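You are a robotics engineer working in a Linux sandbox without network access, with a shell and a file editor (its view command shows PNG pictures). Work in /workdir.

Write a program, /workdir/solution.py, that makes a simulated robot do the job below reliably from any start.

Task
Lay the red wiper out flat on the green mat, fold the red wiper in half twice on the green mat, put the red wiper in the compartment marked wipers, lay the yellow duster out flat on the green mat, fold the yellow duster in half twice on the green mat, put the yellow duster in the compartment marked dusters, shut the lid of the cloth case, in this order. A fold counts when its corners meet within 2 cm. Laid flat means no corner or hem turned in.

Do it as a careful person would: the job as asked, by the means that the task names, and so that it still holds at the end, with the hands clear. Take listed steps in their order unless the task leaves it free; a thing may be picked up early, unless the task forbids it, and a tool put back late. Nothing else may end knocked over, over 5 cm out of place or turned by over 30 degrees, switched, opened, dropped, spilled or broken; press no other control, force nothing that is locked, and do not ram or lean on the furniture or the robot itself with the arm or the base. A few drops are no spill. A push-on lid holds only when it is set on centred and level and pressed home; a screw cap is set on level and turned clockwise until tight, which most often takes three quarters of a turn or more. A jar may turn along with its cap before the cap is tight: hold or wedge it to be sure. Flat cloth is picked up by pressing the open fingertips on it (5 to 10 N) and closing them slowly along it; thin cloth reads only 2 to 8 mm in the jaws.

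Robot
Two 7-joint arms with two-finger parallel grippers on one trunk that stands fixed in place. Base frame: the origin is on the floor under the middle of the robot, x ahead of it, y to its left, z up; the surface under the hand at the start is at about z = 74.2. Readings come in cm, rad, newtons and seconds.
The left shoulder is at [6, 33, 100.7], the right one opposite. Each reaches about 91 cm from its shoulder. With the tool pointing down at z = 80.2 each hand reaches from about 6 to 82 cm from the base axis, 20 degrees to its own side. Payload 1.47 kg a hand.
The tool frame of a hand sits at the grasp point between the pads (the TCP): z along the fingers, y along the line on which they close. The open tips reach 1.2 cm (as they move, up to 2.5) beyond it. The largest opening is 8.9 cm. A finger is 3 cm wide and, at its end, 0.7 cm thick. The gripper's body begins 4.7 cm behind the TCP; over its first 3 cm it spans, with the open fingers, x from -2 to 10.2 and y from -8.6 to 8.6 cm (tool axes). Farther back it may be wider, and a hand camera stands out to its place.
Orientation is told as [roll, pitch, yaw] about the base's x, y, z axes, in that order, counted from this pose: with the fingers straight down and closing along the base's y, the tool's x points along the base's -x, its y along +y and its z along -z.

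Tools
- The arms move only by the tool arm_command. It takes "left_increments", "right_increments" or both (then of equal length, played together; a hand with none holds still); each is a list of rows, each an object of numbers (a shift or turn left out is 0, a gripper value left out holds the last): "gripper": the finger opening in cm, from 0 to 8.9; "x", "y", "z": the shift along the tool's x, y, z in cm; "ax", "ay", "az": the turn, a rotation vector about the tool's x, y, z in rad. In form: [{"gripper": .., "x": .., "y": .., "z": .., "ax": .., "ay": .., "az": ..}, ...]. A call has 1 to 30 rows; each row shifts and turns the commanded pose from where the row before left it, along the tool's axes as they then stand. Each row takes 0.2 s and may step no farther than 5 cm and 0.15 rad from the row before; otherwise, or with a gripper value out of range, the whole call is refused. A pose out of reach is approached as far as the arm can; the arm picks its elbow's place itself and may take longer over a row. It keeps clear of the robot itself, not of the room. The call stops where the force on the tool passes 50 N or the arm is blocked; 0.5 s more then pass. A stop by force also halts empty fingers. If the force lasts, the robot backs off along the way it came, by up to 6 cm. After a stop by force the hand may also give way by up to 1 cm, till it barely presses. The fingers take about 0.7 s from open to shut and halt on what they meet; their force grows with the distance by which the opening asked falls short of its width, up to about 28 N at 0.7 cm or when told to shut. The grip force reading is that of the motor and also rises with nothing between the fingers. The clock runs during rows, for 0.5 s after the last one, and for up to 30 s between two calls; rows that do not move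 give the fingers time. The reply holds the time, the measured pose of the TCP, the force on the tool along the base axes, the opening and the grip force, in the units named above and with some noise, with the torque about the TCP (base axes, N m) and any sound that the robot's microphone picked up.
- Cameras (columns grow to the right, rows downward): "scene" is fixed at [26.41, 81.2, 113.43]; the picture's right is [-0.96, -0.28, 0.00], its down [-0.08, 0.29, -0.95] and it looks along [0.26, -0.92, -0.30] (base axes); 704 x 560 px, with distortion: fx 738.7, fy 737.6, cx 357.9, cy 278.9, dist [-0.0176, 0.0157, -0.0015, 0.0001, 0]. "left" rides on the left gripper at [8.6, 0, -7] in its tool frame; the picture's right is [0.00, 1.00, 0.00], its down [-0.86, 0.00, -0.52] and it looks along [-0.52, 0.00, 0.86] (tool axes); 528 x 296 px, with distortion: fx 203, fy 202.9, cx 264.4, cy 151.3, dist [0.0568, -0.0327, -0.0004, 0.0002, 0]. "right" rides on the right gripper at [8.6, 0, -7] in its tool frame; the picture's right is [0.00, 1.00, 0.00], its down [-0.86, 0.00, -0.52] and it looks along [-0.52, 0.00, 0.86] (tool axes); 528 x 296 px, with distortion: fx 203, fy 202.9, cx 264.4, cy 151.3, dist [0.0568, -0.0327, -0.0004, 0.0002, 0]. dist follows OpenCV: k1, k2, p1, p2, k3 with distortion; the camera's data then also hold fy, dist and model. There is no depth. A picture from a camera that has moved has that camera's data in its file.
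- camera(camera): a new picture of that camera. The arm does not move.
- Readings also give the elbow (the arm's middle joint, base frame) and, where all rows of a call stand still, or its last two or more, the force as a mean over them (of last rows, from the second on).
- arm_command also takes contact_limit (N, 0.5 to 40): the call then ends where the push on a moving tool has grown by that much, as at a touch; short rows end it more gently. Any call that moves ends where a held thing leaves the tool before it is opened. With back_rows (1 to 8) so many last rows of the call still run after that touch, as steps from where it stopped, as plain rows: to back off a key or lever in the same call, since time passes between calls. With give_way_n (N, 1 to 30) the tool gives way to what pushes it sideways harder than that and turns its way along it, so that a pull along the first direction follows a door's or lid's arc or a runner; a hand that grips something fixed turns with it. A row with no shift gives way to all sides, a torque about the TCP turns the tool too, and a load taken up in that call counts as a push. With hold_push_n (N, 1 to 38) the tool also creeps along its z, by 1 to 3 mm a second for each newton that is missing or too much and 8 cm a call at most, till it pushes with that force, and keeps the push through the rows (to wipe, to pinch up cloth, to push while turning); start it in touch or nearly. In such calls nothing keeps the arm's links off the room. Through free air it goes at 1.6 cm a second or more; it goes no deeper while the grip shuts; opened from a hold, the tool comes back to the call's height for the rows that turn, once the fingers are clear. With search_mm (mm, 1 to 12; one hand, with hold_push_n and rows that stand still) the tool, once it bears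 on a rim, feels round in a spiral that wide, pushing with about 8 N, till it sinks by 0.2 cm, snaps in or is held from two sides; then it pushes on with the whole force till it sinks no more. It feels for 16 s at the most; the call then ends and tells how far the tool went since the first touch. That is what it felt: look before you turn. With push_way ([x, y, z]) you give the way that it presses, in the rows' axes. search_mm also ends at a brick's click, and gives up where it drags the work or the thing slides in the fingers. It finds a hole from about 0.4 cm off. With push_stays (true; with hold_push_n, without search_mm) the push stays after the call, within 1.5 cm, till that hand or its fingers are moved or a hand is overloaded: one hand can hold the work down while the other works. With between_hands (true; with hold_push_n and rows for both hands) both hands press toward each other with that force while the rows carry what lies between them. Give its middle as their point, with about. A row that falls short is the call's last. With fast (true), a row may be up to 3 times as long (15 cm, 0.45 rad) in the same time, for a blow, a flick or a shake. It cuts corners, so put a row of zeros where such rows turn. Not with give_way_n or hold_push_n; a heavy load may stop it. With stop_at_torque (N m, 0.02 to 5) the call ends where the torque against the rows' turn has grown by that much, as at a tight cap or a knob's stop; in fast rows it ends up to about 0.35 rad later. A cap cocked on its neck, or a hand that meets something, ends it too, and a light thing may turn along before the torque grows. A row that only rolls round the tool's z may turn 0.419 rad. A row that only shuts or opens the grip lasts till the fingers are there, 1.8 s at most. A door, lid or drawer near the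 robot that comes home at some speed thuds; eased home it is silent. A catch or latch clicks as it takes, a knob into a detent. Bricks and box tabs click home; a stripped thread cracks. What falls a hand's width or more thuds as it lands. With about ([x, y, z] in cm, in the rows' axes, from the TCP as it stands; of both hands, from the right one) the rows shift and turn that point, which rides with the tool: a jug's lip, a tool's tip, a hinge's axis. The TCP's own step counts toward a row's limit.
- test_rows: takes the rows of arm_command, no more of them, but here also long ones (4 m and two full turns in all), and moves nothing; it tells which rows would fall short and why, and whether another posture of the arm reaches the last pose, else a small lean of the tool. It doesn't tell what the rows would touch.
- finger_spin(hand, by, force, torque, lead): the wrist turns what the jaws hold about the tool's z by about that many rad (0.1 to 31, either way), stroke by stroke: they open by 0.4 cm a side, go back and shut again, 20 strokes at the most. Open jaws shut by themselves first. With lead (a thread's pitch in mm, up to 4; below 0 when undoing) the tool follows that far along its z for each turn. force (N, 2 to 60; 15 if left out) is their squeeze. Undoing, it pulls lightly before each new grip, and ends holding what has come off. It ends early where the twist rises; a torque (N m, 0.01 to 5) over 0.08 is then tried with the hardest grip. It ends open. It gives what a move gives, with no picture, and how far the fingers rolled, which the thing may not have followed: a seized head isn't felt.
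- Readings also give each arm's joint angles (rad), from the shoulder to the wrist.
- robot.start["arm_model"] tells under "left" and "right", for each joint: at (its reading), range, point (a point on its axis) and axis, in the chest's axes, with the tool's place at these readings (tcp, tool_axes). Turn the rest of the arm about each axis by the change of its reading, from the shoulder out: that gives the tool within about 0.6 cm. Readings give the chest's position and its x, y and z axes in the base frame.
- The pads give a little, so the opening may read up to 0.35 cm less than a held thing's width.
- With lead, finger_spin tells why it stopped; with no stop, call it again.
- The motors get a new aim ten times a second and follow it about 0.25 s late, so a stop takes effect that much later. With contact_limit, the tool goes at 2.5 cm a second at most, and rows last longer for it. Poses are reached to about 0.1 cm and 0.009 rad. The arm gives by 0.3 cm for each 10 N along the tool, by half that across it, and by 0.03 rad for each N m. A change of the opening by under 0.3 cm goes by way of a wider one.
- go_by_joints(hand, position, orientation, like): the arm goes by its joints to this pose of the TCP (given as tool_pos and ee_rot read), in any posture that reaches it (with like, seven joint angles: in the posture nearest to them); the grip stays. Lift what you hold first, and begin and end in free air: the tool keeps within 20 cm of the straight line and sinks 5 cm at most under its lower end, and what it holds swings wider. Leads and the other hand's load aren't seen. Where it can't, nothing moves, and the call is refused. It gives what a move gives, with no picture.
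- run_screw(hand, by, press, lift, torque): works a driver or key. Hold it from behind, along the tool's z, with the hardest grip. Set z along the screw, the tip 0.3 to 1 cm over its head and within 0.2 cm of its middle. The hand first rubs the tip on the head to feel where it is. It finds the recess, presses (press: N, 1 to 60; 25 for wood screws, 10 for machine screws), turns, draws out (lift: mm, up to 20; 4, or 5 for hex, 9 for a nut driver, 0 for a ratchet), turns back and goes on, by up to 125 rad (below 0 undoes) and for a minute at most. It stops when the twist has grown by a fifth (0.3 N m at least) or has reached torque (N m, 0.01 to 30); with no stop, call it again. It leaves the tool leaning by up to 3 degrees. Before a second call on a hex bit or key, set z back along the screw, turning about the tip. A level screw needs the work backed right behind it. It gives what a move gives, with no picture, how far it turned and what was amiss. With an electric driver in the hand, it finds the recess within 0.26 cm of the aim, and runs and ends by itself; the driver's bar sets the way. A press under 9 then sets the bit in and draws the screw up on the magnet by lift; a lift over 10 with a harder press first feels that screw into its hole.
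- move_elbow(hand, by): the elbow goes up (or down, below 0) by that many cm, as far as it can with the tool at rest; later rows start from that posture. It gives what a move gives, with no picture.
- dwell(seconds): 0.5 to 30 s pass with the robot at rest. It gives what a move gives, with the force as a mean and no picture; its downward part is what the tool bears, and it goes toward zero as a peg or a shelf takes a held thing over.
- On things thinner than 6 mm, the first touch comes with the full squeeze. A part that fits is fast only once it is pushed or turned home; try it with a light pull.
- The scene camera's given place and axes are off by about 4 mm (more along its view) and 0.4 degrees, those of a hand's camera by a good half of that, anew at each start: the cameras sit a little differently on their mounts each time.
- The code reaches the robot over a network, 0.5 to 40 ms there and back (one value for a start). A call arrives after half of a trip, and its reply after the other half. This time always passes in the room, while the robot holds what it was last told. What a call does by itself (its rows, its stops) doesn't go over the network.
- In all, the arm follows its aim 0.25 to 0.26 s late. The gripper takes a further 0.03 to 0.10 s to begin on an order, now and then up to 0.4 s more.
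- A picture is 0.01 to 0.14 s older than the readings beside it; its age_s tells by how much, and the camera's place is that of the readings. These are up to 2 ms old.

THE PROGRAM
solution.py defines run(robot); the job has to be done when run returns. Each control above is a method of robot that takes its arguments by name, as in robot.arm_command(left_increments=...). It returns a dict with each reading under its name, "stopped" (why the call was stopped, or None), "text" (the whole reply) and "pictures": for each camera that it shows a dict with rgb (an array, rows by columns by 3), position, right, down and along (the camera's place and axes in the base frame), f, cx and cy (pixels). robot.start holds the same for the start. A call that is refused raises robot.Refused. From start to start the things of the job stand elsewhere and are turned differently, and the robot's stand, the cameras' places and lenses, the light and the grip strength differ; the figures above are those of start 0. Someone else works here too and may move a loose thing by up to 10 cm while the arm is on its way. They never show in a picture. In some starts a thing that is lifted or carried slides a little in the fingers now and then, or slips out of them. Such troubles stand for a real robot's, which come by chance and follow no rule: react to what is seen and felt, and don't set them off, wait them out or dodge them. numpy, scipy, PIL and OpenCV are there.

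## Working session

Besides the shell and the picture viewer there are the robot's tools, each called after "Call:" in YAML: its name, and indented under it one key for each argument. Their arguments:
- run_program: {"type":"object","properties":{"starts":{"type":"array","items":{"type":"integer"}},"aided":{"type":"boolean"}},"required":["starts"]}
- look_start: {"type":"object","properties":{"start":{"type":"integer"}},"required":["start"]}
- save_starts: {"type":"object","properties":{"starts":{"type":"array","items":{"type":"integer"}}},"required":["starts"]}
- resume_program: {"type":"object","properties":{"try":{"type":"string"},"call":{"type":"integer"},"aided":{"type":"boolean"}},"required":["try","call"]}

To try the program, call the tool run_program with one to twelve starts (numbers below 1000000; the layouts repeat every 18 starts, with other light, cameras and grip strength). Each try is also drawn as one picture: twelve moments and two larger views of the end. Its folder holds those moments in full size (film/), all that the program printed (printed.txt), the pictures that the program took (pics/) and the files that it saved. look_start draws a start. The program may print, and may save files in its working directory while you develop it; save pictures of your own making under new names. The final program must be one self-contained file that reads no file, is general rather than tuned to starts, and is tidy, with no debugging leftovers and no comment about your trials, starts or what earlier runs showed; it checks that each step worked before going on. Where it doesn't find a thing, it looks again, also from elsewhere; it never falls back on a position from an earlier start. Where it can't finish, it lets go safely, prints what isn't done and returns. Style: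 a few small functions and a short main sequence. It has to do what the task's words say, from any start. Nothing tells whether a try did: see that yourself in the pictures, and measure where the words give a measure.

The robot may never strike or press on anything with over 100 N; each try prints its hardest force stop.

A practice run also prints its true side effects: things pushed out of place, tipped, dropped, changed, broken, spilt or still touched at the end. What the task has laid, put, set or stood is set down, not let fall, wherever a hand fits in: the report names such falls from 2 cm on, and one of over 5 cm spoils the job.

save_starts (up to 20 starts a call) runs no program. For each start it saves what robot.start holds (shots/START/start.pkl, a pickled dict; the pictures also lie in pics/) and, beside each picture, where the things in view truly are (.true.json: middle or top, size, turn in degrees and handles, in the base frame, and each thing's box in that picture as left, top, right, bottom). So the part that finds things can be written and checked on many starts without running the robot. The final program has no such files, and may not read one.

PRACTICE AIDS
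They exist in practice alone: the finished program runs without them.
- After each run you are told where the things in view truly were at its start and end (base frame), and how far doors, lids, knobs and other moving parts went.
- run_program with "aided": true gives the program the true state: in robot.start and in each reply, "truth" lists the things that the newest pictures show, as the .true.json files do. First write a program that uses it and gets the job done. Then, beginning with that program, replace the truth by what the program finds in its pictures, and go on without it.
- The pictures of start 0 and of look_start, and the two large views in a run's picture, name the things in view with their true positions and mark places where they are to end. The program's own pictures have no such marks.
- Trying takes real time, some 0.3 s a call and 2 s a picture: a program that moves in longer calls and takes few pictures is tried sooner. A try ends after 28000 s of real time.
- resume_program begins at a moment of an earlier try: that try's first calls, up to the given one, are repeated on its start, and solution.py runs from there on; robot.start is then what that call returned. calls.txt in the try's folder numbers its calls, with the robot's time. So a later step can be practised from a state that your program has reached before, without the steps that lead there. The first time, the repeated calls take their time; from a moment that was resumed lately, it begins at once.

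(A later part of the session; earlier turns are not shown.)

```bash
cd /workdir; cat src/a_core.py
```

```text
"""Lays out, folds and stows the red wiper and the yellow duster, and shuts the cloth case.

The case is parked beside the mat while a cloth is worked on, fetched for loading, and put back at the end.
Each fold is made by pinching the cloth's midline at both ends, letting the halves hang and laying them down.
Lengths are in cm, angles in rad, forces in N.
"""
import time
from collections import namedtuple
from contextlib import suppress
from itertools import product

import cv2
import numpy as np
from scipy.ndimage import gaussian_filter, gaussian_filter1d, minimum_filter1d
from scipy.optimize import least_squares, minimize
from scipy.spatial.distance import cdist
from scipy.spatial.transform import Rotation

HANDS = ("left", "right")
SHOULDER = {"left": np.array([6.0, 33.0, 100.7]), "right": np.array([6.0, -33.0, 100.7])}
REST = {"left": np.array([48.0, 50.0]), "right": np.array([48.0, -52.0])}
LEAST_TURN = {"left": -0.2, "right": 0.3}   # where each wrist's full circle begins, from the arm's own direction
TOOL_DOWN = np.diag([-1.0, 1.0, -1.0])
TABLE = 74.2          # height of the work surface
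TIP = 2.5             # the shut fingertips reach this far beyond the TCP
LOW = TABLE + 14      # TCP height that clears cloth
CLEAR = TABLE + 34    # TCP height that clears the open lid
CELL = 0.2            # size of a cell of the table maps
ORIGIN = np.array([10.0, -95.0])
MAP_SHAPE = (500, 880)
LOOKOUTS = np.array([[64.0, -5], [64, -35], [55, 30], [45, -55], [40, -10], [50, 55]])

Corner = namedtuple("Corner", "point inward angle")
Grasp = namedtuple("Grasp", "pose side")   # side: the sign of the tool's y toward the finger that moves, 0 for both


class Trouble(Exception):
    """A step has failed and can be tried again."""


# ---------------------------------------------------------------- geometry

def unit(v):
    return np.asarray(v, float) / max(np.linalg.norm(v), 1e-9)


def cross(a, b):
    return a[..., 0] * b[..., 1] - a[..., 1] * b[..., 0]


def way(angle):
    return np.array([np.cos(angle), np.sin(angle)])


def leftward(v):
    return np.array([-v[1], v[0]])


def bearing(v):
    return float(np.arctan2(v[1], v[0]))


def wrapped(angle):
    return (angle + np.pi) % (2 * np.pi) - np.pi


def level(points, z):
    """Points of the table's plan, put at a height."""
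    return np.concatenate([points, np.full((*points.shape[:-1], 1), z)], -1)


def pose(xy, z, heading, lean=(0.0, 0.0)):
    """A hand's pose: the TCP, the way its camera faces, and the way (and angle) its fingers lean."""
    return np.array([xy[0], xy[1], z, heading, lean[0], lean[1]], float)


def shifted(p, xy=(0.0, 0.0), z=0.0):
    return p + pose(xy, z, 0)


def axes(p):
    return (Rotation.from_rotvec([p[5], -p[4], 0]) * Rotation.from_euler("z", p[3])).as_matrix() @ TOOL_DOWN


def pose_of(place, frame, rough_heading):
    """The pose with these tool axes, its heading counted so that it lies near a rough one."""
    lean = unit(frame[:2, 2]) * np.arccos(np.clip(-frame[2, 2], -1, 1))
    upright = Rotation.from_rotvec([-lean[1], lean[0], 0]).as_matrix() @ frame
    return pose(place, place[2], rough_heading + wrapped(bearing(-upright[:2, 0]) - rough_heading), lean)


def tips(opening):
    """How far the fingertips reach beyond the TCP."""
    return 5.5 * np.cos(np.arcsin(opening / 11 - 0.149)) - 3.0


def outward(hand, xy):
    return unit(np.asarray(xy)[:2] - SHOULDER[hand][:2])


def twist(hand, p):
    """How far the wrist is turned from the middle of its range."""
    return p[3] - bearing(outward(hand, p)) - LEAST_TURN[hand] - np.pi


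def aim(hand, xy, z, heading, lean=(0.0, 0.0)):
    """A pose with its heading counted so that it lies within the wrist's range."""
    p = pose(xy, z, heading, lean)
    p[3] += wrapped(twist(hand, p)) - twist(hand, p)
    return p


def stretch(hand, p):
    """Distance from the shoulder to the wrist; the arm spans 64.8 cm."""
    along, to_shoulder = axes(p)[:, 2], SHOULDER[hand] - p[:3]
    wrist = p[:3] - 24.7 * along + 7.6 * unit(to_shoulder - along * (to_shoulder @ along))
    return np.linalg.norm(wrist - SHOULDER[hand])


def within_reach(hand, p):
    """The pose, turned no farther than the wrist allows and leaning as little as the arm's length demands."""
    p = p.copy()
    p[3] += np.clip(twist(hand, p), -3.0, 3.0) - twist(hand, p)
    for _ in range(40):
        if stretch(hand, p) > (63.6 if p[2] < LOW else 62.5):
            p[4:] += 0.025 * outward(hand, p)
    return p


def farthest(y, span):
    """The greatest x at which the hands can work upright on the table, a span apart on both sides of a y."""
    return SHOULDER["left"][0] + np.sqrt(70.8 ** 2 - (SHOULDER["left"][1] + abs(y) - span / 2) ** 2)


def cheapest(options):
    """The (cost, choice) with the least cost."""
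    return min(options, key=lambda option: option[0], default=(np.inf, None))


# ---------------------------------------------------------------- seeing

def to_cells(xy):
    return (np.asarray(xy) - ORIGIN) / CELL


def from_cells(cells):
    return np.asarray(cells) * CELL + ORIGIN


def opened(mask, size):
    return cv2.morphologyEx(mask.astype(np.uint8), cv2.MORPH_OPEN, np.ones((size, size)))


def grown(mask, size):
    return cv2.dilate(mask.astype(np.uint8), np.ones((size, size))) > 0


def remounted(camera, error):
    """A camera's data after a small turn about its own axes and a shift along them."""
    names = ("right", "down", "along")
    frame = np.array([camera[name] for name in names])
    turned = Rotation.from_rotvec(error[:3]).as_matrix().T @ frame
    return {**camera, **dict(zip(names, turned)), "position": camera["position"] + error[3:] @ frame}


def on_plane(camera, pixels, z):
    """The points of the level plane at height z that show at these pixels."""
    lens = np.array([[camera["f"], 0, camera["cx"]], [0, camera["fy"], camera["cy"]], [0, 0, 1]])
    rays = cv2.undistortPoints(np.float64(pixels)[:, None], lens, np.float64(camera["dist"]))[:, 0]
    rays = rays @ [camera["right"], camera["down"]] + camera["along"]
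    return camera["position"][:2] + rays[:, :2] * (z - camera["position"][2]) / np.minimum(rays[:, 2:], -0.05)


class View:
    """One picture of a hand's camera, sorted into colours, with the camera's geometry."""

    def __init__(self, picture):
        self.camera = dict(picture)
        self.rgb = rgb = cv2.GaussianBlur(np.asarray(picture["rgb"], np.float32), (3, 3), 0.6) + 4
        warm, cool = np.log(rgb[..., 0] / rgb[..., 1]), np.log(rgb[..., 2] / rgb[..., 1])
        pale = (np.hypot(warm, cool) < 0.22) & (rgb.min(-1) > 110)
        if pale.sum() > 2000:
            warm, cool = warm - np.median(warm[pale]), cool - np.median(cool[pale])
        self.colour = {"red": (warm > 0.27) & (cool > -0.45) & (warm > -1.2 * cool),
                       "yellow": (cool < -0.6) & (warm > -0.25) & (warm < 0.5),
                       "green": (warm < -0.25) & (cool > -0.5) & (cool < -0.03),
                       "blue": (cool - warm > 0.18) & (cool > 0) & (warm < 0) & (rgb[..., 0] < 105),
                       "pale": (np.hypot(warm, cool) < 0.15) & (rgb.min(-1) > 80)}
        _, parts = cv2.connectedComponents(opened((rgb.max(-1) < 95) & (np.hypot(warm, cool) < 0.17), 5))
        self.clear = ~grown(np.isin(parts, parts[-3][parts[-3] > 0]), 9)   # not hidden by the fingers

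    def pixels(self, points):
        """Where points show in the picture, and whether the lens takes them in at all."""
        c = self.camera
        d = np.asarray(points, np.float32) - np.float32(c["position"])
        depth = np.maximum(d @ np.float32(c["along"]), 0.01)
        x, y = d @ np.float32(c["right"]) / depth, d @ np.float32(c["down"]) / depth
        k1, k2, p1, p2, k3 = map(float, c["dist"])
        r2 = np.minimum(x * x + y * y, 2.4)
        bend = 1 + r2 * (k1 + r2 * (k2 + r2 * k3))
        u = c["f"] * (x * bend + 2 * p1 * x * y + p2 * (r2 + 2 * x * x)) + c["cx"]
        v = c["fy"] * (y * bend + p1 * (r2 + 2 * y * y) + 2 * p2 * x * y) + c["cy"]
        return np.stack([u, v], -1).astype(np.float32), r2 < 2.4

    def sample(self, image, points):
        """An image of this camera, read off at a grid of points in the room."""
        uv, seen = self.pixels(points)
        uv[~seen] = -9
        return cv2.remap(np.float32(image), uv, None, cv2.INTER_LINEAR)

    def from_above(self, image, z=TABLE):
        """An image of this camera, laid on the level plane at height z as a table map."""
        return self.sample(image, level(from_cells(np.moveaxis(np.indices(MAP_SHAPE), 0, -1)), z))


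# ---------------------------------------------------------------- moving

def row_between(a, b, grip=None):
    frame = axes(a)
    step = [*(frame.T @ (b[:3] - a[:3])), *Rotation.from_matrix(frame.T @ axes(b)).as_rotvec()]
    row = dict(zip(("x", "y", "z", "ax", "ay", "az"), map(float, step)))
    return row if grip is None else {**row, "gripper": float(grip)}


def resting(hand):
    return aim(hand, REST[hand], CLEAR + 2, np.pi)


def route(here, goal, height):
    """The poses by which a hand gets to a goal, keeping above a height on its way across."""
    floor = max(height, goal[2]) if np.linalg.norm(goal[:2] - here[:2]) > 3 else goal[2]
    return [shifted(here, z=max(floor - here[2], 0)), shifted(goal, z=floor - goal[2]), goal]


class Rig:
    """The two arms, moved through poses given in the base frame."""

    def __init__(self, robot):
        self.robot = robot
        self.state = robot.start
        self.mounts = {h: np.zeros(6) for h in HANDS}   # how each camera sits, against its given place

    def where(self, hand):
        place = np.array(self.state[hand + "_tool_pos"], float)
        frame = Rotation.from_euler("xyz", self.state[hand + "_ee_rot"]).as_matrix() @ TOOL_DOWN
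        roll = self.state[hand + "_joint angles"][6] * (1 if hand == "left" else -1)
        return pose_of(place, frame, bearing(outward(hand, place)) + np.pi + roll)

    def opening(self, hand):
        return self.state[hand + "_gripper_width"]

    def holds(self, hand):
        return 0.1 < self.opening(hand) < 1.6

    def command(self, rows, **options):
        """Runs rows; tells whether they ran to their end, which only an expected touch may prevent."""
        self.state = self.robot.arm_command(**{h + "_increments": r for h, r in rows.items()}, **options)
        if self.state["stopped"] and "contact_limit" not in options:
            raise Trouble(f"a move was stopped ({self.state['stopped']})")
        return not self.state["stopped"]

    def move(self, paths, speed=23.0, grip=None, **options):
        """Moves the hands together through their lists of poses; tells whether they got to the end."""
        knots = {h: np.vstack([self.where(h)] + [within_reach(h, p) for p in path]) for h, path in paths.items()}
        legs = np.abs(np.diff(np.stack(list(knots.values())), axis=1))
        beats = np.maximum(np.linalg.norm(legs[..., :3], axis=-1) / (0.2 * speed),
                           (legs[..., 3] + np.linalg.norm(legs[..., 4:], axis=-1)) / 0.145).max(0)
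        clock = np.concatenate([[0], np.cumsum(np.maximum(np.ceil(beats - 0.01), 1))])
        for first in range(0, int(clock[-1]), 30):
            ticks = np.arange(first, min(first + 30, clock[-1]) + 1)
            tracks = {h: np.stack([np.interp(ticks, clock, k) for k in knot.T], 1) for h, knot in knots.items()}
            if not self.command({h: [row_between(a, b, grip) for a, b in zip(t, t[1:])] for h, t in tracks.items()}, **options):
                return False
            for hand, track in tracks.items():
                miss = self.where(hand) - track[-1]
                if np.linalg.norm(miss[:3]) > 1.5 or abs(miss[3]) > 0.3:
                    raise Trouble(f"the {hand} arm fell short")
        return True

    def rise(self, hands, by, speed=23.0, **options):
        return self.move({h: [shifted(self.where(h), z=by)] for h in hands}, speed, **options)

    def grip(self, hands, opening):
        self.command({h: [{"gripper": opening}] for h in hands})

    def travel(self, goals, height=LOW, grip=None):
        """Moves hands to their goals, keeping above a height. A hand that has no goal and holds nothing goes to rest."""
        idle = {h: resting(h) for h in HANDS if not self.holds(h)}
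        self.move({h: route(self.where(h), goal, height) for h, goal in {**idle, **goals}.items()}, grip=grip)

    def look(self, hand):
        time.sleep(0.3)
        return View(remounted(self.robot.camera(camera=hand)["pictures"][hand], self.mounts[hand]))

    def look_down(self, xy, distance, height=LOW, heading=np.pi):
        """Brings a hand's camera over a spot of the table and takes a picture."""
        eye = "left" if xy[1] > 16 else "right"
        for hand in HANDS:
            if abs(self.state[hand + "_joint angles"][0]) > 1.1 and not self.holds(hand):
                self.travel({})
                self.straighten(hand)
        self.travel({eye: aim(eye, xy + 5.7 * way(heading), TABLE + distance - 9.5, heading, -0.35 * way(heading))}, height)
        if self.opening(eye) < 8:
            self.grip([eye], 8.9)
        return self.look(eye)

    def straighten(self, hand):
        """Brings an arm to rest in the plain elbow-up posture, if its shoulder is wound up or its elbow overstretched."""
        joints = self.state[hand + "_joint angles"]
        if abs(joints[0]) > 0.8 or joints[3] < 0.6:
            with suppress(self.robot.Refused):
                self.state = self.robot.go_by_joints(hand=hand, position=resting(hand)[:3].tolist(), orientation=[0, 0, np.pi],
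                                                     like=[0, 0.3, 0, 1.5, 0, 1.3, -0.4])

    def retreat(self):
        """Sets down whatever the hands hold, lets go, parts the hands and takes them to rest."""
        holders = [h for h in HANDS if self.holds(h)]
        with suppress(Trouble):
            if holders:
                self.rise(holders, min(0, TABLE + 4.2 - min(self.where(h)[2] for h in holders)), contact_limit=14)
        with suppress(Trouble):
            self.command({h: [{"gripper": float(np.clip(self.opening(h), 2.5, 8.9))}] for h in HANDS})
        with suppress(Trouble):
            raised = {h: shifted(self.where(h), z=max(CLEAR - self.where(h)[2], 0)) for h in HANDS}
            gap = (raised["left"] - raised["right"])[:2]
            apart = unit(gap) * max(34 - np.linalg.norm(gap), 0) / 2
            self.move({h: [raised[h], shifted(raised[h], side * apart)] for h, side in zip(HANDS, (1, -1))})
        for sidestep, hand in product((0, 8), HANDS):
            with suppress(Trouble):
                here = self.where(hand)
                if np.linalg.norm(here - resting(hand)) > 2:
                    self.move({hand: route(shifted(here, sidestep * unit([55, 0] - here[:2])), resting(hand), CLEAR)})
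            self.straighten(hand)


def persist(rig, step, *arguments, tries=10):
    """Does a step, and begins it again when it fails."""
    for left in reversed(range(tries)):
        try:
            return step(rig, *arguments)
        except Trouble as trouble:
            if not left:
                raise
            print(f"{step.__name__}: {trouble}; trying again")
            rig.retreat()
```

```bash
cd /workdir; head -c 29000 src/c_cloth.py
```

```text
# ---------------------------------------------------------------- cloth: seeing

SIDE = 29.5   # a cloth's side
FLAT = 1.0    # the greatest flaw of a cloth that counts as flat
X, Y = np.eye(2)


def silhouette(view, colour):
    """The pixels of the largest patch of a colour, and its border to a fraction of a pixel."""
    _, parts, stats, _ = cv2.connectedComponentsWithStats(opened(view.colour[colour], 3))
    patch = parts == 1 + np.argmax(np.r_[stats[1:, cv2.CC_STAT_AREA], 0])
    if patch.sum() < 300:
        return patch, np.zeros((1, 2))
    tint = view.rgb[..., 0] - view.rgb[..., 1 if colour == "red" else 2]
    tint = np.where(grown(~patch, 3), tint / max(np.median(tint[patch]), 1) * grown(patch, 5), 1)
    fine = np.uint8(cv2.resize(np.float32(tint), None, fx=4, fy=4) > 0.3)
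    return patch, (max(cv2.findContours(fine, cv2.RETR_EXTERNAL, cv2.CHAIN_APPROX_NONE)[0], key=len)[:, 0] - 1.5) / 4


class Outline:
    """The outline of a cloth, seen from above."""

    STEP = 0.25

    def __init__(self, view, colour, z):
        patch, border = silhouette(view, colour)
        edge = gaussian_filter1d(on_plane(view.camera, border, z), 2.0, axis=0, mode="wrap")
        moments = cv2.moments(np.float32(edge))
        self.area = moments["m00"]
        self.middle = np.array([moments["m10"], moments["m01"]]) / max(self.area, 1)
        self.found = 100 < self.area < 1400 and np.abs(self.middle - [55, 0]).max() < 80
        self.whole = not (grown(patch, 5) & ~np.pad(view.clear[1:-1, 1:-1], 1)).any()
        if self.found:
            run = np.concatenate([[0], np.cumsum(np.linalg.norm(np.diff(edge, axis=0), axis=1))])
            self.edge = np.stack([np.interp(np.arange(0, run[-1], self.STEP), run, e) for e in edge.T], 1)
            self.cover = cv2.fillPoly(np.zeros(MAP_SHAPE, np.uint8), [np.int32(to_cells(self.edge)[:, ::-1] + 0.5)], 1) > 0

    def bends(self, arm):
        """For each point of the outline, the inner angle between the points an arm's length away, and the way that halves it."""
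        before, after = (np.roll(self.edge, sign * int(arm / self.STEP), 0) - self.edge for sign in (1, -1))
        sense = np.sign(cross(self.edge, np.roll(self.edge, -1, 0)).sum())
        angle = np.arctan2(sense * cross(after, before), (after * before).sum(1)) % (2 * np.pi)
        return angle, way(np.arctan2(after[:, 1], after[:, 0]) + sense * angle / 2).T

    def corners(self, widest=2.65):
        """The places where the outline juts out."""
        angle, inward = self.bends(4.0)
        sharpest = (angle == minimum_filter1d(angle, 17, mode="wrap")) & (angle < widest)
        return [Corner(self.edge[i], inward[i], angle[i]) for i in np.flatnonzero(sharpest)]

    def inward(self, a, b):
        """The direction into the cloth, square to the line from a to b."""
        return leftward(unit(b - a)) * np.sign(cross(b - a, self.middle - a))

    def straying(self, a, b):
        """How far the cloth stands out beyond the line from a to b, plus how far its edge falls short of it."""
        out = (a - self.edge) @ self.inward(a, b)
        slot = np.int32(((self.edge - a) @ unit(b - a)) // 2)
        short = [-out[slot == s].max() for s in range(int(np.linalg.norm(b - a) // 2)) if (slot == s).any()]
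        return out.max() + np.maximum(short, 0).sum() / max(len(short), 1)

    def frame(self):
        """Where the corners would be if the middle parts of the four sides ran on straight."""
        box, lines = np.array(cv2.boxPoints(cv2.minAreaRect(np.float32(self.edge))), float), []
        for a, b in zip(box, np.roll(box, -1, 0)):
            share, off = (self.edge - a) @ (b - a) / ((b - a) @ (b - a)), np.abs(cross(unit(b - a), self.edge - a))
            near = self.edge[(abs(share - 0.5) < 0.3) & (off < 4)]
            fit = cv2.fitLine(np.float32(near if len(near) > 5 else [a, b]), cv2.DIST_HUBER, 0, 0.01, 0.01).ravel()
            lines.append((fit[2:], fit[:2]))
        return np.array([p + u * cross(q - p, v) / cross(u, v) for (p, u), (q, v) in zip(lines, np.roll(lines, 1, 0))], float)

    def ends(self, direction):
        """The frame's corners: the two that lie toward a direction, then the other two; the left one first."""
        frame = self.frame()
        frame = frame[np.argsort(-frame @ direction)]
        return np.array([pair[np.argsort(-cross(direction, pair))] for pair in (frame[:2], frame[2:])])

    def threads(self, direction, inset=2.0):
        """The lines over the cloth that run a little inside its left and its right side, each from its front end to its rear."""
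        lines = []
        for (front, rear), side in zip(self.ends(direction).swapaxes(0, 1), (1, -1)):
            along = unit(front - rear)
            start = rear - side * inset * leftward(along)
            reach = ((self.edge - start) @ along)[np.abs(cross(along, self.edge - start)) < 0.25]
            lines.append(start + np.outer([reach.max(), reach.min()] if len(reach) else [0, 0], along))
        return np.array(lines)

    def lengths(self, direction, inset=2.0):
        return np.linalg.norm(np.diff(self.threads(direction, inset), axis=1)[:, 0], axis=1)

    def shortages(self, direction):
        """By how much the cloth is too short along a direction, on ten threads from its left side to its right."""
        lengths = np.array([self.lengths(direction, inset) for inset in np.linspace(2.2, 13.3, 5)])
        return SIDE - np.r_[lengths[:, 0], lengths[::-1, 1]]

    def flaw(self):
        """By how much the cloth is too short in the worst place, or a hem is turned in."""
        frame = self.frame()
        hems = frame + np.linspace(0.1, 0.9, 15)[:, None, None] * (np.roll(frame, -1, 0) - frame)
        dent = np.linalg.norm(hems[..., None, :] - self.edge, axis=-1).min(-1).max()
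        return max(dent - 0.6, self.shortages(X).max(), self.shortages(Y).max())

    def blunt_corners(self):
        """Those of the frame's corners at which the cloth has no sharp tip."""
        angle = self.bends(1.75)[0]
        return [p for p in self.frame() if angle[np.linalg.norm(self.edge - p, axis=1) < 3].min(initial=np.pi) > 2.13]

    def overhang(self, mat):
        return np.abs(self.edge - mat).max() - MAT_HALF

    def lies_flat(self, mat):
        return self.area > 0.92 * SIDE ** 2 and self.flaw() < FLAT and not self.blunt_corners() and self.overhang(mat) < 1

    def is_square(self, side):
        """Whether the outline fills a square of this side, corners included, and nothing sticks out by 2 cm."""
        hollow = cdist(self.frame(), self.edge).min(1).max()
        misfit = np.abs(np.r_[self.lengths(X), self.lengths(Y)] - side - 0.1).max()
        return max(cv2.minAreaRect(np.float32(self.edge))[1]) < side + 2 and misfit < 1.15 and hollow < 2.1

    def tip_spread(self, direction):
        """The greatest distance between the layers' tips that show at either of the two corners toward a direction."""
        angle = self.bends(0.5)[0]
        points = self.edge[(angle == minimum_filter1d(angle, 5, mode="wrap")) & (angle < 2.5)] - self.middle
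        groups = [points[(points @ direction > 2) & (side * cross(direction, points) > 4.3)] for side in (1, -1)]
        return max(cdist(group, group).max(initial=0) for group in groups)

    def covers(self, points):
        return self.cover[tuple(np.moveaxis(np.int32(np.clip(to_cells(points) + 0.5, 0, np.array(MAP_SHAPE) - 1)), -1, 0))]

    def seat(self, tip, inward, opening):
        """The spot nearest to a tip where both open fingertips, closing inward, stand on the cloth."""
        turn = np.array([inward, leftward(inward)])
        spots = tip + np.stack(np.meshgrid(np.arange(0, 8, 0.2), np.arange(-5, 5, 0.2)), -1).reshape(-1, 2) @ turn
        sole = np.array([[opening / 2 + out, side] for out in (0.3, 0.9) for side in np.linspace(-1.5, 1.5, 7)])
        shares = [self.covers(spots[:, None] + sign * sole @ turn).mean(1) for sign in (1, -1)]
        return spots[np.argmin(np.linalg.norm(spots - tip, axis=1) + 50 * np.maximum(0.8 - np.minimum(*shares), 0))]


def find_cloth(rig, colour, spot, distance, height=LOW, z=TABLE + 0.3):
    """A cloth's whole outline; it is sought at a spot first, then all over the table."""
    for place, away in [(spot, distance)] + [(p, 54) for p in LOOKOUTS]:
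        cloth = Outline(rig.look_down(place, away, height), colour, z)
        if cloth.found and not cloth.whole:
            cloth = Outline(rig.look_down(cloth.middle + [3, 0], min(away + 12, 56), CLEAR), colour, z)
        if cloth.found:
            return cloth
        height = CLEAR
    raise Trouble(f"the {colour} cloth is not to be seen")


def find_hems(view, colour, spot, inward):
    """How far inward of a spot a strip's edge lies, and how much of its lower layer shows: the upper hem draws a dark line on it."""
    depth, t = np.arange(-3, 7, 0.05), np.arange(-2, 2, 0.1)
    points = level(spot + depth[:, None, None] * inward + t[:, None] * leftward(inward), TABLE + 0.3)
    edge = np.median(depth[(view.sample(view.colour[colour], points) > 0.5).argmax(0)])
    if abs(edge) > 2.5:
        raise Trouble("the strip's edge is not where it was seen")
    dip = gaussian_filter(np.log(view.sample(view.rgb[..., 0], points) + 1), (3, 3), order=(2, 0)) * 9
    dip[(depth < edge + 0.4) | (depth > edge + 3.6)] = 0
    lined = dip.max(0) > 0.02
    return edge, np.percentile(depth[dip.argmax(0)][lined], 35) + 0.15 - edge if lined.mean() > 0.5 else 0.0


# ---------------------------------------------------------------- cloth: handling

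PINCH_Z = TABLE + TIP + 0.3
PINCH = 4.4   # the opening from which cloth is pinched
PRESS = 8.5   # the force with which the fingertips take hold of flat cloth


def clearance(left, right):
    """The gap between the two arms, or between the two hands with their cameras, seen from above."""
    arms = [np.linspace(SHOULDER[hand][:2], p[:2], 25) for hand, p in zip(HANDS, (left, right))]
    hands = [p[:2] + np.array([[-9, 0], [-5, 0], [2.5, 0], [0, 5], [0, -5]]) @ [way(p[3]), leftward(way(p[3]))] for p in (left, right)]
    return min(cdist(*arms).min() - 12, cdist(*hands).min() - 7)


def grasps_at(hand, xy, inward):
    """The grasps in which a hand can pinch at a spot with its jaws along a direction, the easier one first."""
    grasps = [Grasp(aim(hand, xy, PINCH_Z, bearing(inward) + side * np.pi / 2), side) for side in (1, -1)]
    return sorted((g for g in grasps if abs(twist(hand, g.pose)) < 2.7 and 20.5 < stretch(hand, g.pose) < 65.5),
                  key=lambda g: abs(twist(hand, g.pose)))


def best_pair(lefts, rights):
    """The cost of the most comfortable pair of grasps for the two hands, and that pair."""
    pairs = [(max(0, 6 - gap) ** 2 / 8 + 0.15 * (abs(twist("left", a.pose)) + abs(twist("right", b.pose))), {"left": a, "right": b})
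             for a in lefts for b in rights for gap in [clearance(a.pose, b.pose)] if gap > 1.5 and a.pose[1] > b.pose[1] - 12]
    return cheapest(pairs)


def hover(rig, poses, opening, above=3.5, height=LOW):
    rig.travel({h: shifted(p, z=above) for h, p in poses.items()}, height, grip=opening)


def descend(rig, poses):
    """Brings hovering hands straight over their poses, then down to them or till they touch."""
    rig.move({h: [shifted(p, z=min(1.5, rig.where(h)[2] - p[2]))] for h, p in poses.items()}, 10)
    rig.move({h: [p] for h, p in poses.items()}, contact_limit=8)


def press(rig, hands):
    """Lowers hands that are almost in touch till each is felt to bear on the cloth with the force for pinching."""
    for _ in range(10):
        missing = {h: PRESS - rig.state[h + "_ft_force"][2] for h in hands}
        if max(map(abs, missing.values())) < 1.6:
            return
        rig.move({h: [shifted(rig.where(h), z=-0.024 * force)] * 3 for h, force in missing.items()})
    raise Trouble("the fingertips do not come to bear on the cloth")


def stroke(rig, grasps, first, last, force, tilt=0.0):
    """Opens or shuts the fingers slowly while they press on the cloth; the lower finger of a tilted hand keeps its height."""
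    widths = np.linspace(first, last, int(abs(last - first) / 0.4) + 1)
    rig.command({h: [{}] * 4 + [{"gripper": float(b), "y": float(g.side * (b - a) / 2), "z": float(tips(a) - tips(b) + tilt * (a - b))}
                                for a, b in zip(widths, widths[1:])] for h, g in grasps.items()}, hold_push_n=force)


def slide(rig, poses, shift, force):
    """Presses the fingertips on the cloth and draws its top layer along."""
    descend(rig, poses)
    steps = int(np.linalg.norm(shift) / 0.5) + 1
    rig.command({h: [{}] * 4 + [row_between(p, shifted(p, shift / steps))] * steps + [{}] for h, p in poses.items()}, hold_push_n=force)


def check_hold(rig, hands):
    if not all(map(rig.holds, hands)):
        raise Trouble("a hand has no cloth")


def pinch_up(rig, grasps, opening):
    """Pinches the cloth under the fingertips and lifts it a little."""
    stroke(rig, grasps, opening, 0, PRESS)
    rig.grip(grasps, 0)
    rig.rise(grasps, 2.5, 5, grip=0)
    check_hold(rig, grasps)


def pick(rig, grasps, opening=PINCH):
    poses = {h: g.pose for h, g in grasps.items()}
    hover(rig, poses, opening, 6)
    descend(rig, poses)
    pinch_up(rig, grasps, opening)


class Pair:
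    """Both hands, moved as one with the cloth between them. Its angle is square to the line through the hands."""

    def __init__(self, rig):
        self.rig = rig
        self.poses = {h: rig.where(h) for h in HANDS}
        gap = (self.poses["left"] - self.poses["right"])[:2]
        self.centre, self.span = self.poses["right"][:2] + gap / 2, np.linalg.norm(gap)
        self.angle = wrapped(bearing(gap) - np.pi / 2)

    def paths(self, stages, angle, span=None):
        """The hands' poses for stages (centre, height of the fingertips), at an angle or at a list of angles."""
        paths = {h: [] for h in HANDS}
        for (centre, height), angle in zip(stages, np.broadcast_to(angle, len(stages))):
            turn = np.array([way(angle - self.angle), leftward(way(angle - self.angle))])
            for hand, p in self.poses.items():
                xy = centre + (p[:2] - self.centre) @ turn * (span or self.span) / self.span
                paths[hand].append(pose(xy, TABLE + TIP + height, p[3] + angle - self.angle, p[4:] @ turn))
        return paths

    def carry(self, stages, angle, speed, span=None, **options):
        self.rig.move(self.paths(stages, angle, span), speed, grip=0, **options)
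        check_hold(self.rig, HANDS)

    def bring(self, goal, angle, heights, speed):
        """Lifts the cloth to the first height, and turns it on its way to a goal, which it reaches at the second."""
        shares = np.array([0, 0.33, 0.67, 1])
        self.carry([(self.centre + (goal - self.centre) * s, np.interp(s, [0, 0.5], heights)) for s in shares],
                   self.angle + (angle - self.angle) * shares, speed)

    def lay(self, goal, angle, sense, track, speed=9.0):
        """Lays the hanging halves down, trailing, along a track of (distance past the goal, height), and lets the fold tip over."""
        ahead = sense * way(angle)
        self.carry([(goal + past * ahead, height) for past, height in track], angle, speed)
        self.rig.grip(HANDS, 1.8)
        past, height = track[-1]
        self.rig.move(self.paths([(goal + (past + 2.2) * ahead, height + up) for up in (2.2, 10)], angle), 8)


# ---------------------------------------------------------------- laying out

def work_spot(mat, slack):
    """The place nearest to both arms among those within a slack of the mat's middle."""
    return np.clip([50.0, -2.0], mat - slack, mat + slack)


def fetch(rig, mat, cloth, z):
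    """Lifts the cloth by its middle from where it lies, at a height, and sets it down on the mat."""
    hand = "left" if cloth.middle[1] > 0 else "right"
    grasp = Grasp(aim(hand, cloth.seat(cloth.middle, Y, PINCH), z, np.pi), 0)
    hover(rig, {hand: grasp.pose}, PINCH, 7, CLEAR)
    rig.move({hand: [grasp.pose]}, contact_limit=6)
    stroke(rig, {hand: grasp}, PINCH, 0, PRESS)
    rig.grip([hand], 0)
    goal = pose(work_spot(mat + [0, 10], 5), TABLE + 4.5, grasp.pose[3])
    rig.move({hand: [shifted(grasp.pose, z=32), shifted(goal, z=30), shifted(goal, 8 * Y)]}, 15)
    rig.grip([hand], PINCH)


def draw_out(rig, mat, cloth, last_hold):
    """Draws the heap out over the mat by a tip, which the left hand keeps; gives its grasp and the way it went."""
    corners = sorted(cloth.corners(), key=lambda c: 6 * abs(c.angle - np.pi / 2) - np.linalg.norm(c.point - last_hold))
    grasps = [g for c in corners for g in grasps_at("left", cloth.seat(c.point + 4.6 * c.inward, c.inward, 4.8), c.inward)
              if g.pose[0] + max(9, -12 * np.cos(g.pose[3])) < mat[0] + 33]
    if not grasps:
        fetch(rig, mat, cloth, PINCH_Z)
        raise Trouble("the cloth was out of the left hand's reach")
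    first, direction = grasps[0], way(0.7)
    end = np.array([64.5, np.clip(mat[1] + 15, 9, 14)])
    last_hold[:] = first.pose[:2]
    pick(rig, {"left": first}, 4.8)
    last_hold[:] = end
    heading = bearing(direction) + np.pi / 2
    track = [pose(end - 38 * s * direction, TABLE + TIP + 1.5 + 38.5 * s, heading) for s in (1, 0.75, 0.5, 0.25, 0)]
    rig.move({"left": [shifted(rig.where("left"), z=22)] + track}, 20, grip=0)
    return first, direction


def second_hold(rig, colour, first, direction):
    """Takes the drawn-out cloth in the right hand too, at the corner that lies farthest to the side; gives both grasps."""
    check_hold(rig, ["left"])
    first, options = Grasp(rig.where("left"), first.side), []
    end = first.pose[:2]
    kite = Outline(rig.look_down(end - 20 * direction + [4, -10], 46), colour, TABLE + 0.3)
    for corner in kite.corners(widest=2.8) if kite.found else []:
        apart, inward = np.linalg.norm(corner.point - end), kite.inward(corner.point, end)
        cost, pair = best_pair([first], grasps_at("right", kite.seat(corner.point, inward, PINCH), inward))
        if apart > 19 and pair:
            cost += abs(apart - 25) / 4 + 2 * abs(corner.angle - np.pi / 2) - abs(cross(direction, corner.point - end)) / 3
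            options.append((cost, pair))
    if not options:
        raise Trouble("the cloth offers no second hold")
    pair = cheapest(options)[1]
    pick(rig, {"right": pair["right"]})
    return pair


def trailing_side(cloth, ahead, holds):
    """Grasps at the ends of the stretch of outline that looks most like a whole side and was laid down first."""
    corners, options = cloth.corners(), []
    rear = min([c.point @ ahead for c in corners], default=0)
    for a, b in product(corners, corners):
        apart, behind = np.linalg.norm(a.point - b.point), a.point @ ahead - rear
        if 18 < apart < 1.2 * SIDE and behind <= min(b.point @ ahead - rear, 6):
            inward = cloth.inward(a.point, b.point)
            spots = [cloth.seat(c.point, inward, PINCH) for c in (a, b)]
            cost, pair = cheapest([best_pair(grasps_at("left", p, inward), grasps_at("right", q, inward)) for p, q in (spots, spots[::-1])])
            cost += (abs(apart - SIDE) + behind) / 4 + cloth.straying(a.point, b.point) / 2
            cost += 1.5 * abs(a.angle - np.pi / 2) + abs(b.angle - np.pi / 2) + any(np.linalg.norm(b.point - p) < 8 for p in holds)
            options.append((cost, pair))
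    return cheapest(options)[1]


def lay_out(rig, mat, grasps, sense):
    """Lifts the cloth by both hands, pulls it taut and lays it down, drawing it along x; tells where the hands let go."""
    pair = Pair(rig)
    y = work_spot(mat, 4.5)[1]
    end = np.array([np.clip(mat[0] + sense * 18.5, 31, farthest(y, SIDE - 3) - 3), y])
    start = end - 31 * sense * X
    pair.bring(start, 0.0, (14, 34), 20)
    pair.carry([(start, 34)], 0.0, 2.5, max(pair.span, SIDE + 3), contact_limit=2.5)
    track = [(start + past * sense * X, height) for past, height in ((2, 27), (12, 18), (22, 9), (31, 0.7))]
    pair.carry(track, 0.0, 20, Pair(rig).span - 0.6)
    holds = [rig.where(h)[:2] for h in HANDS]
    stroke(rig, grasps, 0.2, 6.0, 4.0)
    rig.rise(HANDS, 8)
    return holds


def drag(rig, cloth, direction, distance):
    """Presses on the cloth just inside one side and slides it that way, which draws out pleats and unrolls the opposite hem."""
    left, right = cloth.ends(direction)[0]
    along, opening = unit(left - right), 6.5
    if direction[0]:
        offsets = {"left": 9.3 * direction[0], "right": -9.3 * direction[0]}
    else:
        worst = np.average(np.linspace(12.5, -12.5, 10), weights=np.maximum(cloth.shortages(direction), 0.3) ** 2)
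        offsets, opening = {"left" if direction[1] > 0 else "right": np.clip(worst, -7, 7)}, 8.4
    poses, inward = {}, leftward(along)
    for hand, offset in offsets.items():
        spot = (left + right) / 2 + offset * along - 2 * inward
        depth = max((cloth.seat(spot + finger * along, inward, 0) - spot) @ inward for finger in (opening / 2, -opening / 2))
        for grasp in grasps_at(hand, spot + (depth + 0.3) * inward, along)[:1]:
            poses[hand] = shifted(grasp.pose, z=tips(opening) - TIP)
    if len(poses) == len(offsets):
        hover(rig, poses, opening, 5)
        slide(rig, poses, -distance * inward, PRESS)
        rig.rise(poses, 6, 10, grip=opening + 0.5)


def drag_wanted(cloth, mat, direction):
    """How far to drag the cloth in a direction to make it whole and bring it on the mat, as far as there is room."""
    bounds = np.clip(mat + [[-23, -29], [23, 22]], [26, -99], [farthest(cloth.middle[1], 18.6) + 2, 99])
    room = (bounds @ direction).max() - (cloth.edge @ direction).max()
    short, off_mat = cloth.shortages(direction).max(), ((mat - cloth.edge) @ direction).max() - MAT_HALF
    return min(room, 10, max((2 * short + 1.5) * (short >= FLAT), (off_mat + 2.5) * (off_mat > 0)))


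def iron(rig, cloth, corner):
    """Pins the cloth near a corner with one finger and strokes the tip out with the other."""
    inward = unit(cloth.middle - corner)
    hands = HANDS if corner[1] > cloth.middle[1] else HANDS[::-1]
    for hand, grasp in [(h, g) for h in hands for g in grasps_at(h, corner + 4.2 * inward, inward)][:1]:
        hover(rig, {hand: grasp.pose}, 0.8, 5)
        descend(rig, {hand: grasp.pose})
        stroke(rig, {hand: grasp}, 0.8, 5.4, 5.0)
        rig.rise([hand], 6, 10)


def smooth_out(rig, mat, colour, spot, sense):
    """Drags a cloth that has just been laid down by each side that needs it, and irons its corners; gives its outline."""
    cloth = find_cloth(rig, colour, spot, 44)
    sound = min(Y, -Y, key=lambda side: cloth.straying(*cloth.ends(side)[0]))
    for turn, direction in enumerate([-sense * X, sound, sense * X, -sound] * 2):
        if cloth.area < 690 or cloth.flaw() > np.interp(turn, [0, 4], [8, 2.5]):
            break
        distance = drag_wanted(cloth, mat, direction)
        if distance > 2:
            drag(rig, cloth, direction, distance)
            cloth = find_cloth(rig, colour, cloth.middle + distance * direction, 44)
    if cloth.flaw() < 2 * FLAT and cloth.blunt_corners():
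        for corner in cloth.blunt_corners():
            iron(rig, cloth, corner)
        cloth = find_cloth(rig, colour, cloth.middle, 44)
    return cloth


def lay_flat(rig, mat, colour, spot, fold_sense):
    """Works the cloth till it is seen to lie flat on the mat, and gives its outline."""
    cloth = find_cloth(rig, colour, spot, 52, CLEAR)
    ahead, holds, last_hold = way(strip_place(mat)[1]), [], cloth.middle + [20 * fold_sense, 20]
    for attempt in range(36):
        if cloth.lies_flat(mat):
            return cloth
        try:
            spread = cloth.area > (700 if attempt % 6 == 5 else 380 if attempt else 310) and cloth.overhang(mat) < 12
            grasps, sense = trailing_side(cloth, ahead, holds) if spread else None, 1
            if grasps:
                pick(rig, grasps)
                left, right = (g.pose[:2] for g in grasps.values())
                sense = -1 if cross(left - right, cloth.middle - right) < 0 else 1
            else:
                grasps = second_hold(rig, colour, *draw_out(rig, mat, cloth, last_hold))
            holds, ahead = lay_out(rig, mat, grasps, sense), sense * X
            cloth = smooth_out(rig, mat, colour, np.mean(holds, 0) - 12 * ahead, sense)
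        except Trouble as trouble:
            print(f"laying out the {colour} cloth: {trouble}; going on")
            rig.retreat()
            cloth = find_cloth(rig, colour, work_spot(mat, 3.5), 52, CLEAR)
    raise Trouble(f"the {colour} cloth does not come to lie flat")


# ---------------------------------------------------------------- folding and stowing

BARED = 1.1                             # how much of a strip's lower hem is laid bare for the fingers
LEAD = {"red": 0.1, "yellow": 0.4}      # the extra length given to the half that trails on the mat
STRIP_TRACK = [(-11, 14), (-8.5, 12.2), (-2.5, 7.2), (3.5, 2.7), (5.2, 1.6)]
PACKET_TRACK = [(-17, 15), (-10, 11.3), (-4.5, 7), (1.5, 2.8), (5.2, 1.6)]
STOW_TRACK = [(-6.5, 16), (-8.0, 14.8), (-8.0, 13.6), (-5.5, 12.3), (-0.5, 7.6), (3.7, 3.3), (5.0, 2.1)]


def strip_place(mat):
    """Where the strip is laid and the way its fold faces, so that both arms have room for the second fold."""
    spot = work_spot(mat, np.array([3.0, 5.0]))
    return spot, np.clip(bearing(outward("right", spot)) + 0.55, 0.96, 1.31)


def fold_down(rig, goal, angle, sense, track):
    pair = Pair(rig)
    pair.bring(goal + sense * track[0][0] * way(angle), angle, (16.5, 16.5), 10)
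    pair.lay(goal, angle, sense, track)


def fold_first(rig, mat, colour, cloth):
    """Folds the flat cloth into a strip, and gives the strip's outline."""
    middles = cloth.threads(X).mean(1)
    heading = bearing(middles[0] - middles[1])
    pick(rig, {h: Grasp(aim(h, middle, PINCH_Z, heading), 0) for h, middle in zip(HANDS, middles)})
    spot, angle = strip_place(mat)
    fold_down(rig, spot, angle, 1, STRIP_TRACK)
    strip = find_cloth(rig, colour, spot, 38)
    if np.abs(strip.lengths(way(angle)) - SIDE / 2).max() > 0.8 or np.abs(strip.lengths(leftward(way(angle))) - 30).max() > 1.2:
        raise Trouble("the corners of the first fold do not meet")
    return strip


def bare_hem(rig, colour, hem, inward):
    """Slides the strip's upper layer back till a finger's corner fits on the lower hem; gives the pose on that hem's edge."""
    hover(rig, {"right": shifted(hem, 3.5 * inward)}, PINCH)
    for _ in range(6):
        edge, bared = find_hems(rig.look("right"), colour, hem[:2], inward)
        if abs(bared - BARED) < 0.25:
            return shifted(hem, edge * inward)
        shift = 1.25 * (BARED - bared) + 0.17 * np.sign(BARED - bared)   # the layer follows the fingers only in part
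        slide(rig, {"right": shifted(hem, (edge + bared + 2.0) * inward)}, shift * inward, 5.0)
        rig.rise(["right"], 2, 8)
        rig.move({"right": [shifted(hem, 3.5 * inward, 3.5)]}, 8)
    raise Trouble("the strip's lower hem cannot be bared")


def fold_second(rig, mat, colour, strip, sense):
    """Folds the strip into a packet whose new fold faces along x, in the given sense; gives the packet's outline.

    On the mat a pinch takes the top layer alone. So the open edge is pinched with leaning fingers whose corners
    press on the bared lower hem: its ridge rises between them with the upper layer on it.
    """
    hem, fold = strip.threads(leftward(way(strip_place(mat)[1]))).mean(1)
    inward, lean = unit(fold - hem), 0.45
    lead = LEAD[colour] * sense * leftward(inward)
    hem = bare_hem(rig, colour, aim("right", hem + lead - 2.0 * inward, PINCH_Z + 0.1, bearing(inward)), inward)
    back, drop = 1.5 * way(lean) + tips(PINCH) * leftward(way(lean))   # the finger's low corner, from the TCP
    poses = {"left": aim("left", fold + lead + 1.9 * inward, PINCH_Z + 0.1, bearing(-inward)),
             "right": pose(hem[:2] + (0.1 + back) * inward, TABLE + 0.35 + drop, hem[3], lean * inward)}
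    hover(rig, poses, PINCH)
    descend(rig, poses)
    press(rig, HANDS)
    pinch_up(rig, {h: Grasp(p, 0) for h, p in poses.items()}, PINCH)
    if not 0.245 < rig.opening("right") < 0.8:
        raise Trouble("the jaws do not hold both hems")
    spot = np.clip([47.5, 10.0], mat - 11.5, mat + 11.5)
    fold_down(rig, spot, 0.0, sense, PACKET_TRACK)
    return find_packet(rig, colour, spot, sense, LOW, TABLE + 0.6)


def take_packet(rig, packet, sense, height):
    """Scoops the packet's fold up against a pressing finger, at both of its ends, and lifts it till it hangs."""
    left, right = packet.threads(sense * X)[::sense, 0]
    across, tilt, opening = unit(left - right), 0.2, 3.8
    ahead = -sense * leftward(across)
    grasps = {h: Grasp(aim(h, (left + right) / 2 - (1.05 - 2 * tilt) * ahead + side * 6.4 * across, PINCH_Z + 0.5, bearing(-side * across),
                           -tilt * ahead - side * 
```

```bash
cd /workdir; tail -c +29001 src/c_cloth.py | head -c 29500
```

```text
0.07 * across), sense * side) for h, side in zip(HANDS, (1, -1))}
    hover(rig, {h: g.pose for h, g in grasps.items()}, opening, 4, height)
    descend(rig, {h: g.pose for h, g in grasps.items()})
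    stroke(rig, grasps, opening, 0, PRESS, tilt)
    rig.grip(grasps, 0)
    rig.move({h: [rig.where(h) + pose(-2.5 * (tilt - 0.1) * ahead, 2.5, 0, (tilt - 0.1) * ahead)] for h in HANDS}, 5, grip=0)
    check_hold(rig, HANDS)
    pair = Pair(rig)
    pair.carry([(pair.centre - back * ahead, height) for back, height in ((2, 8), (6, 14), (8, 17))], pair.angle, 10)


def find_packet(rig, colour, spot, sense, height, z):
    """The twice folded cloth's outline, if its layers cover one another and their corners meet."""
    packet = find_cloth(rig, colour, spot, 26 if height == LOW else 34, height, z)
    if not packet.is_square(SIDE / 2) or packet.tip_spread(-sense * X) > 2:
        raise Trouble("the packet's corners do not meet")
    return packet


def stow(rig, mat, case, colour, packet, sense):
    """Fetches the case, with the cloth's compartment next to the packet, and lays the packet in."""
    goal = np.array([max(mat[0] - 13.5, 45), packet.edge[:, 1].min() - 22.5, np.pi * (sense > 0)])
    persist(rig, move_case, mat, case, goal)
    packet = find_packet(rig, colour, packet.middle, sense, CLEAR, TABLE + 0.6)
    take_packet(rig, packet, sense, CLEAR)
    pair, angle = Pair(rig), wrapped(2 * case[2]) / 2
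    spot = on_case(case, [0, -sense * CASE_HALF[1] / 2, 0])[:2]
    pair.carry([(pair.centre, 20)], pair.angle, 10)
    pair.carry([(spot - sense * 5 * way(angle), 20)], angle, 8)
    pair.lay(spot, angle, sense, STOW_TRACK, 7)
    packet = find_packet(rig, colour, spot, sense, CLEAR, TABLE + 1.0)
    case[:] = find_case(rig, case)
    if np.abs(in_case(case, packet.edge) + [0, sense * CASE_HALF[1] / 2]).max() > CASE_HALF[0]:
        raise Trouble("the packet does not lie within its compartment")


# ---------------------------------------------------------------- the job

def park_case(rig, mat, case):
    persist(rig, move_case, mat, case, np.array([*(mat - [2, 47]), -np.pi / 2]))


def free_cloth(rig, mat, case, colour):
    """Takes the cloth off the case if it lies in or on it; gives its place."""
    for _ in range(4):
        cloth = find_cloth(rig, colour, work_spot(mat, 8), 52, CLEAR)
        if (np.abs(in_case(case, cloth.edge)) > CASE_HALF - 1).any(1).all():
            return cloth.middle
        fetch(rig, mat, cloth, PINCH_Z + 0.5)
    raise Trouble(f"the {colour} cloth does not come off the case")


def put_away(rig, mat, case, colour, sense):
    """Lays a cloth out, folds it twice and stows it; begins anew if a step goes wrong."""
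    spot = mat + [0.0, 38.0]
    for _ in range(24):
        park_case(rig, mat, case)
        cloth = lay_flat(rig, mat, colour, spot, sense)
        try:
            strip = fold_first(rig, mat, colour, cloth)
            packet = fold_second(rig, mat, colour, strip, sense)
            return stow(rig, mat, case, colour, packet, sense)
        except Trouble as trouble:
            print(f"the {colour} cloth: {trouble}; laying it out anew")
            rig.retreat()
            spot = persist(rig, free_cloth, mat, case, colour)
    raise Trouble(f"the {colour} cloth keeps losing its shape")


def run(robot):
    rig = Rig(robot)
    undone = ["fold and stow the red wiper", "fold and stow the yellow duster", "put the case back and shut its lid"]
    try:
        rig.retreat()
        mat, home = persist(rig, survey)
        case = home.copy()
        park_case(rig, mat, case)
        persist(rig, calibrate, mat)
        for colour, sense in (("red", 1), ("yellow", -1)):
            put_away(rig, mat, case, colour, sense)
            undone.pop(0)
        persist(rig, move_case, mat, case, home[:3] - [*(1.5 * outward("right", home)), 0])
        persist(rig, shut_lid, mat, case)
        print("Done: both cloths are folded and in the shut case.")
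    except (Trouble, robot.Refused) as trouble:
        print(f"Giving up, as {trouble}. Not done: {'; '.join(undone)}.")
    rig.retreat()
```

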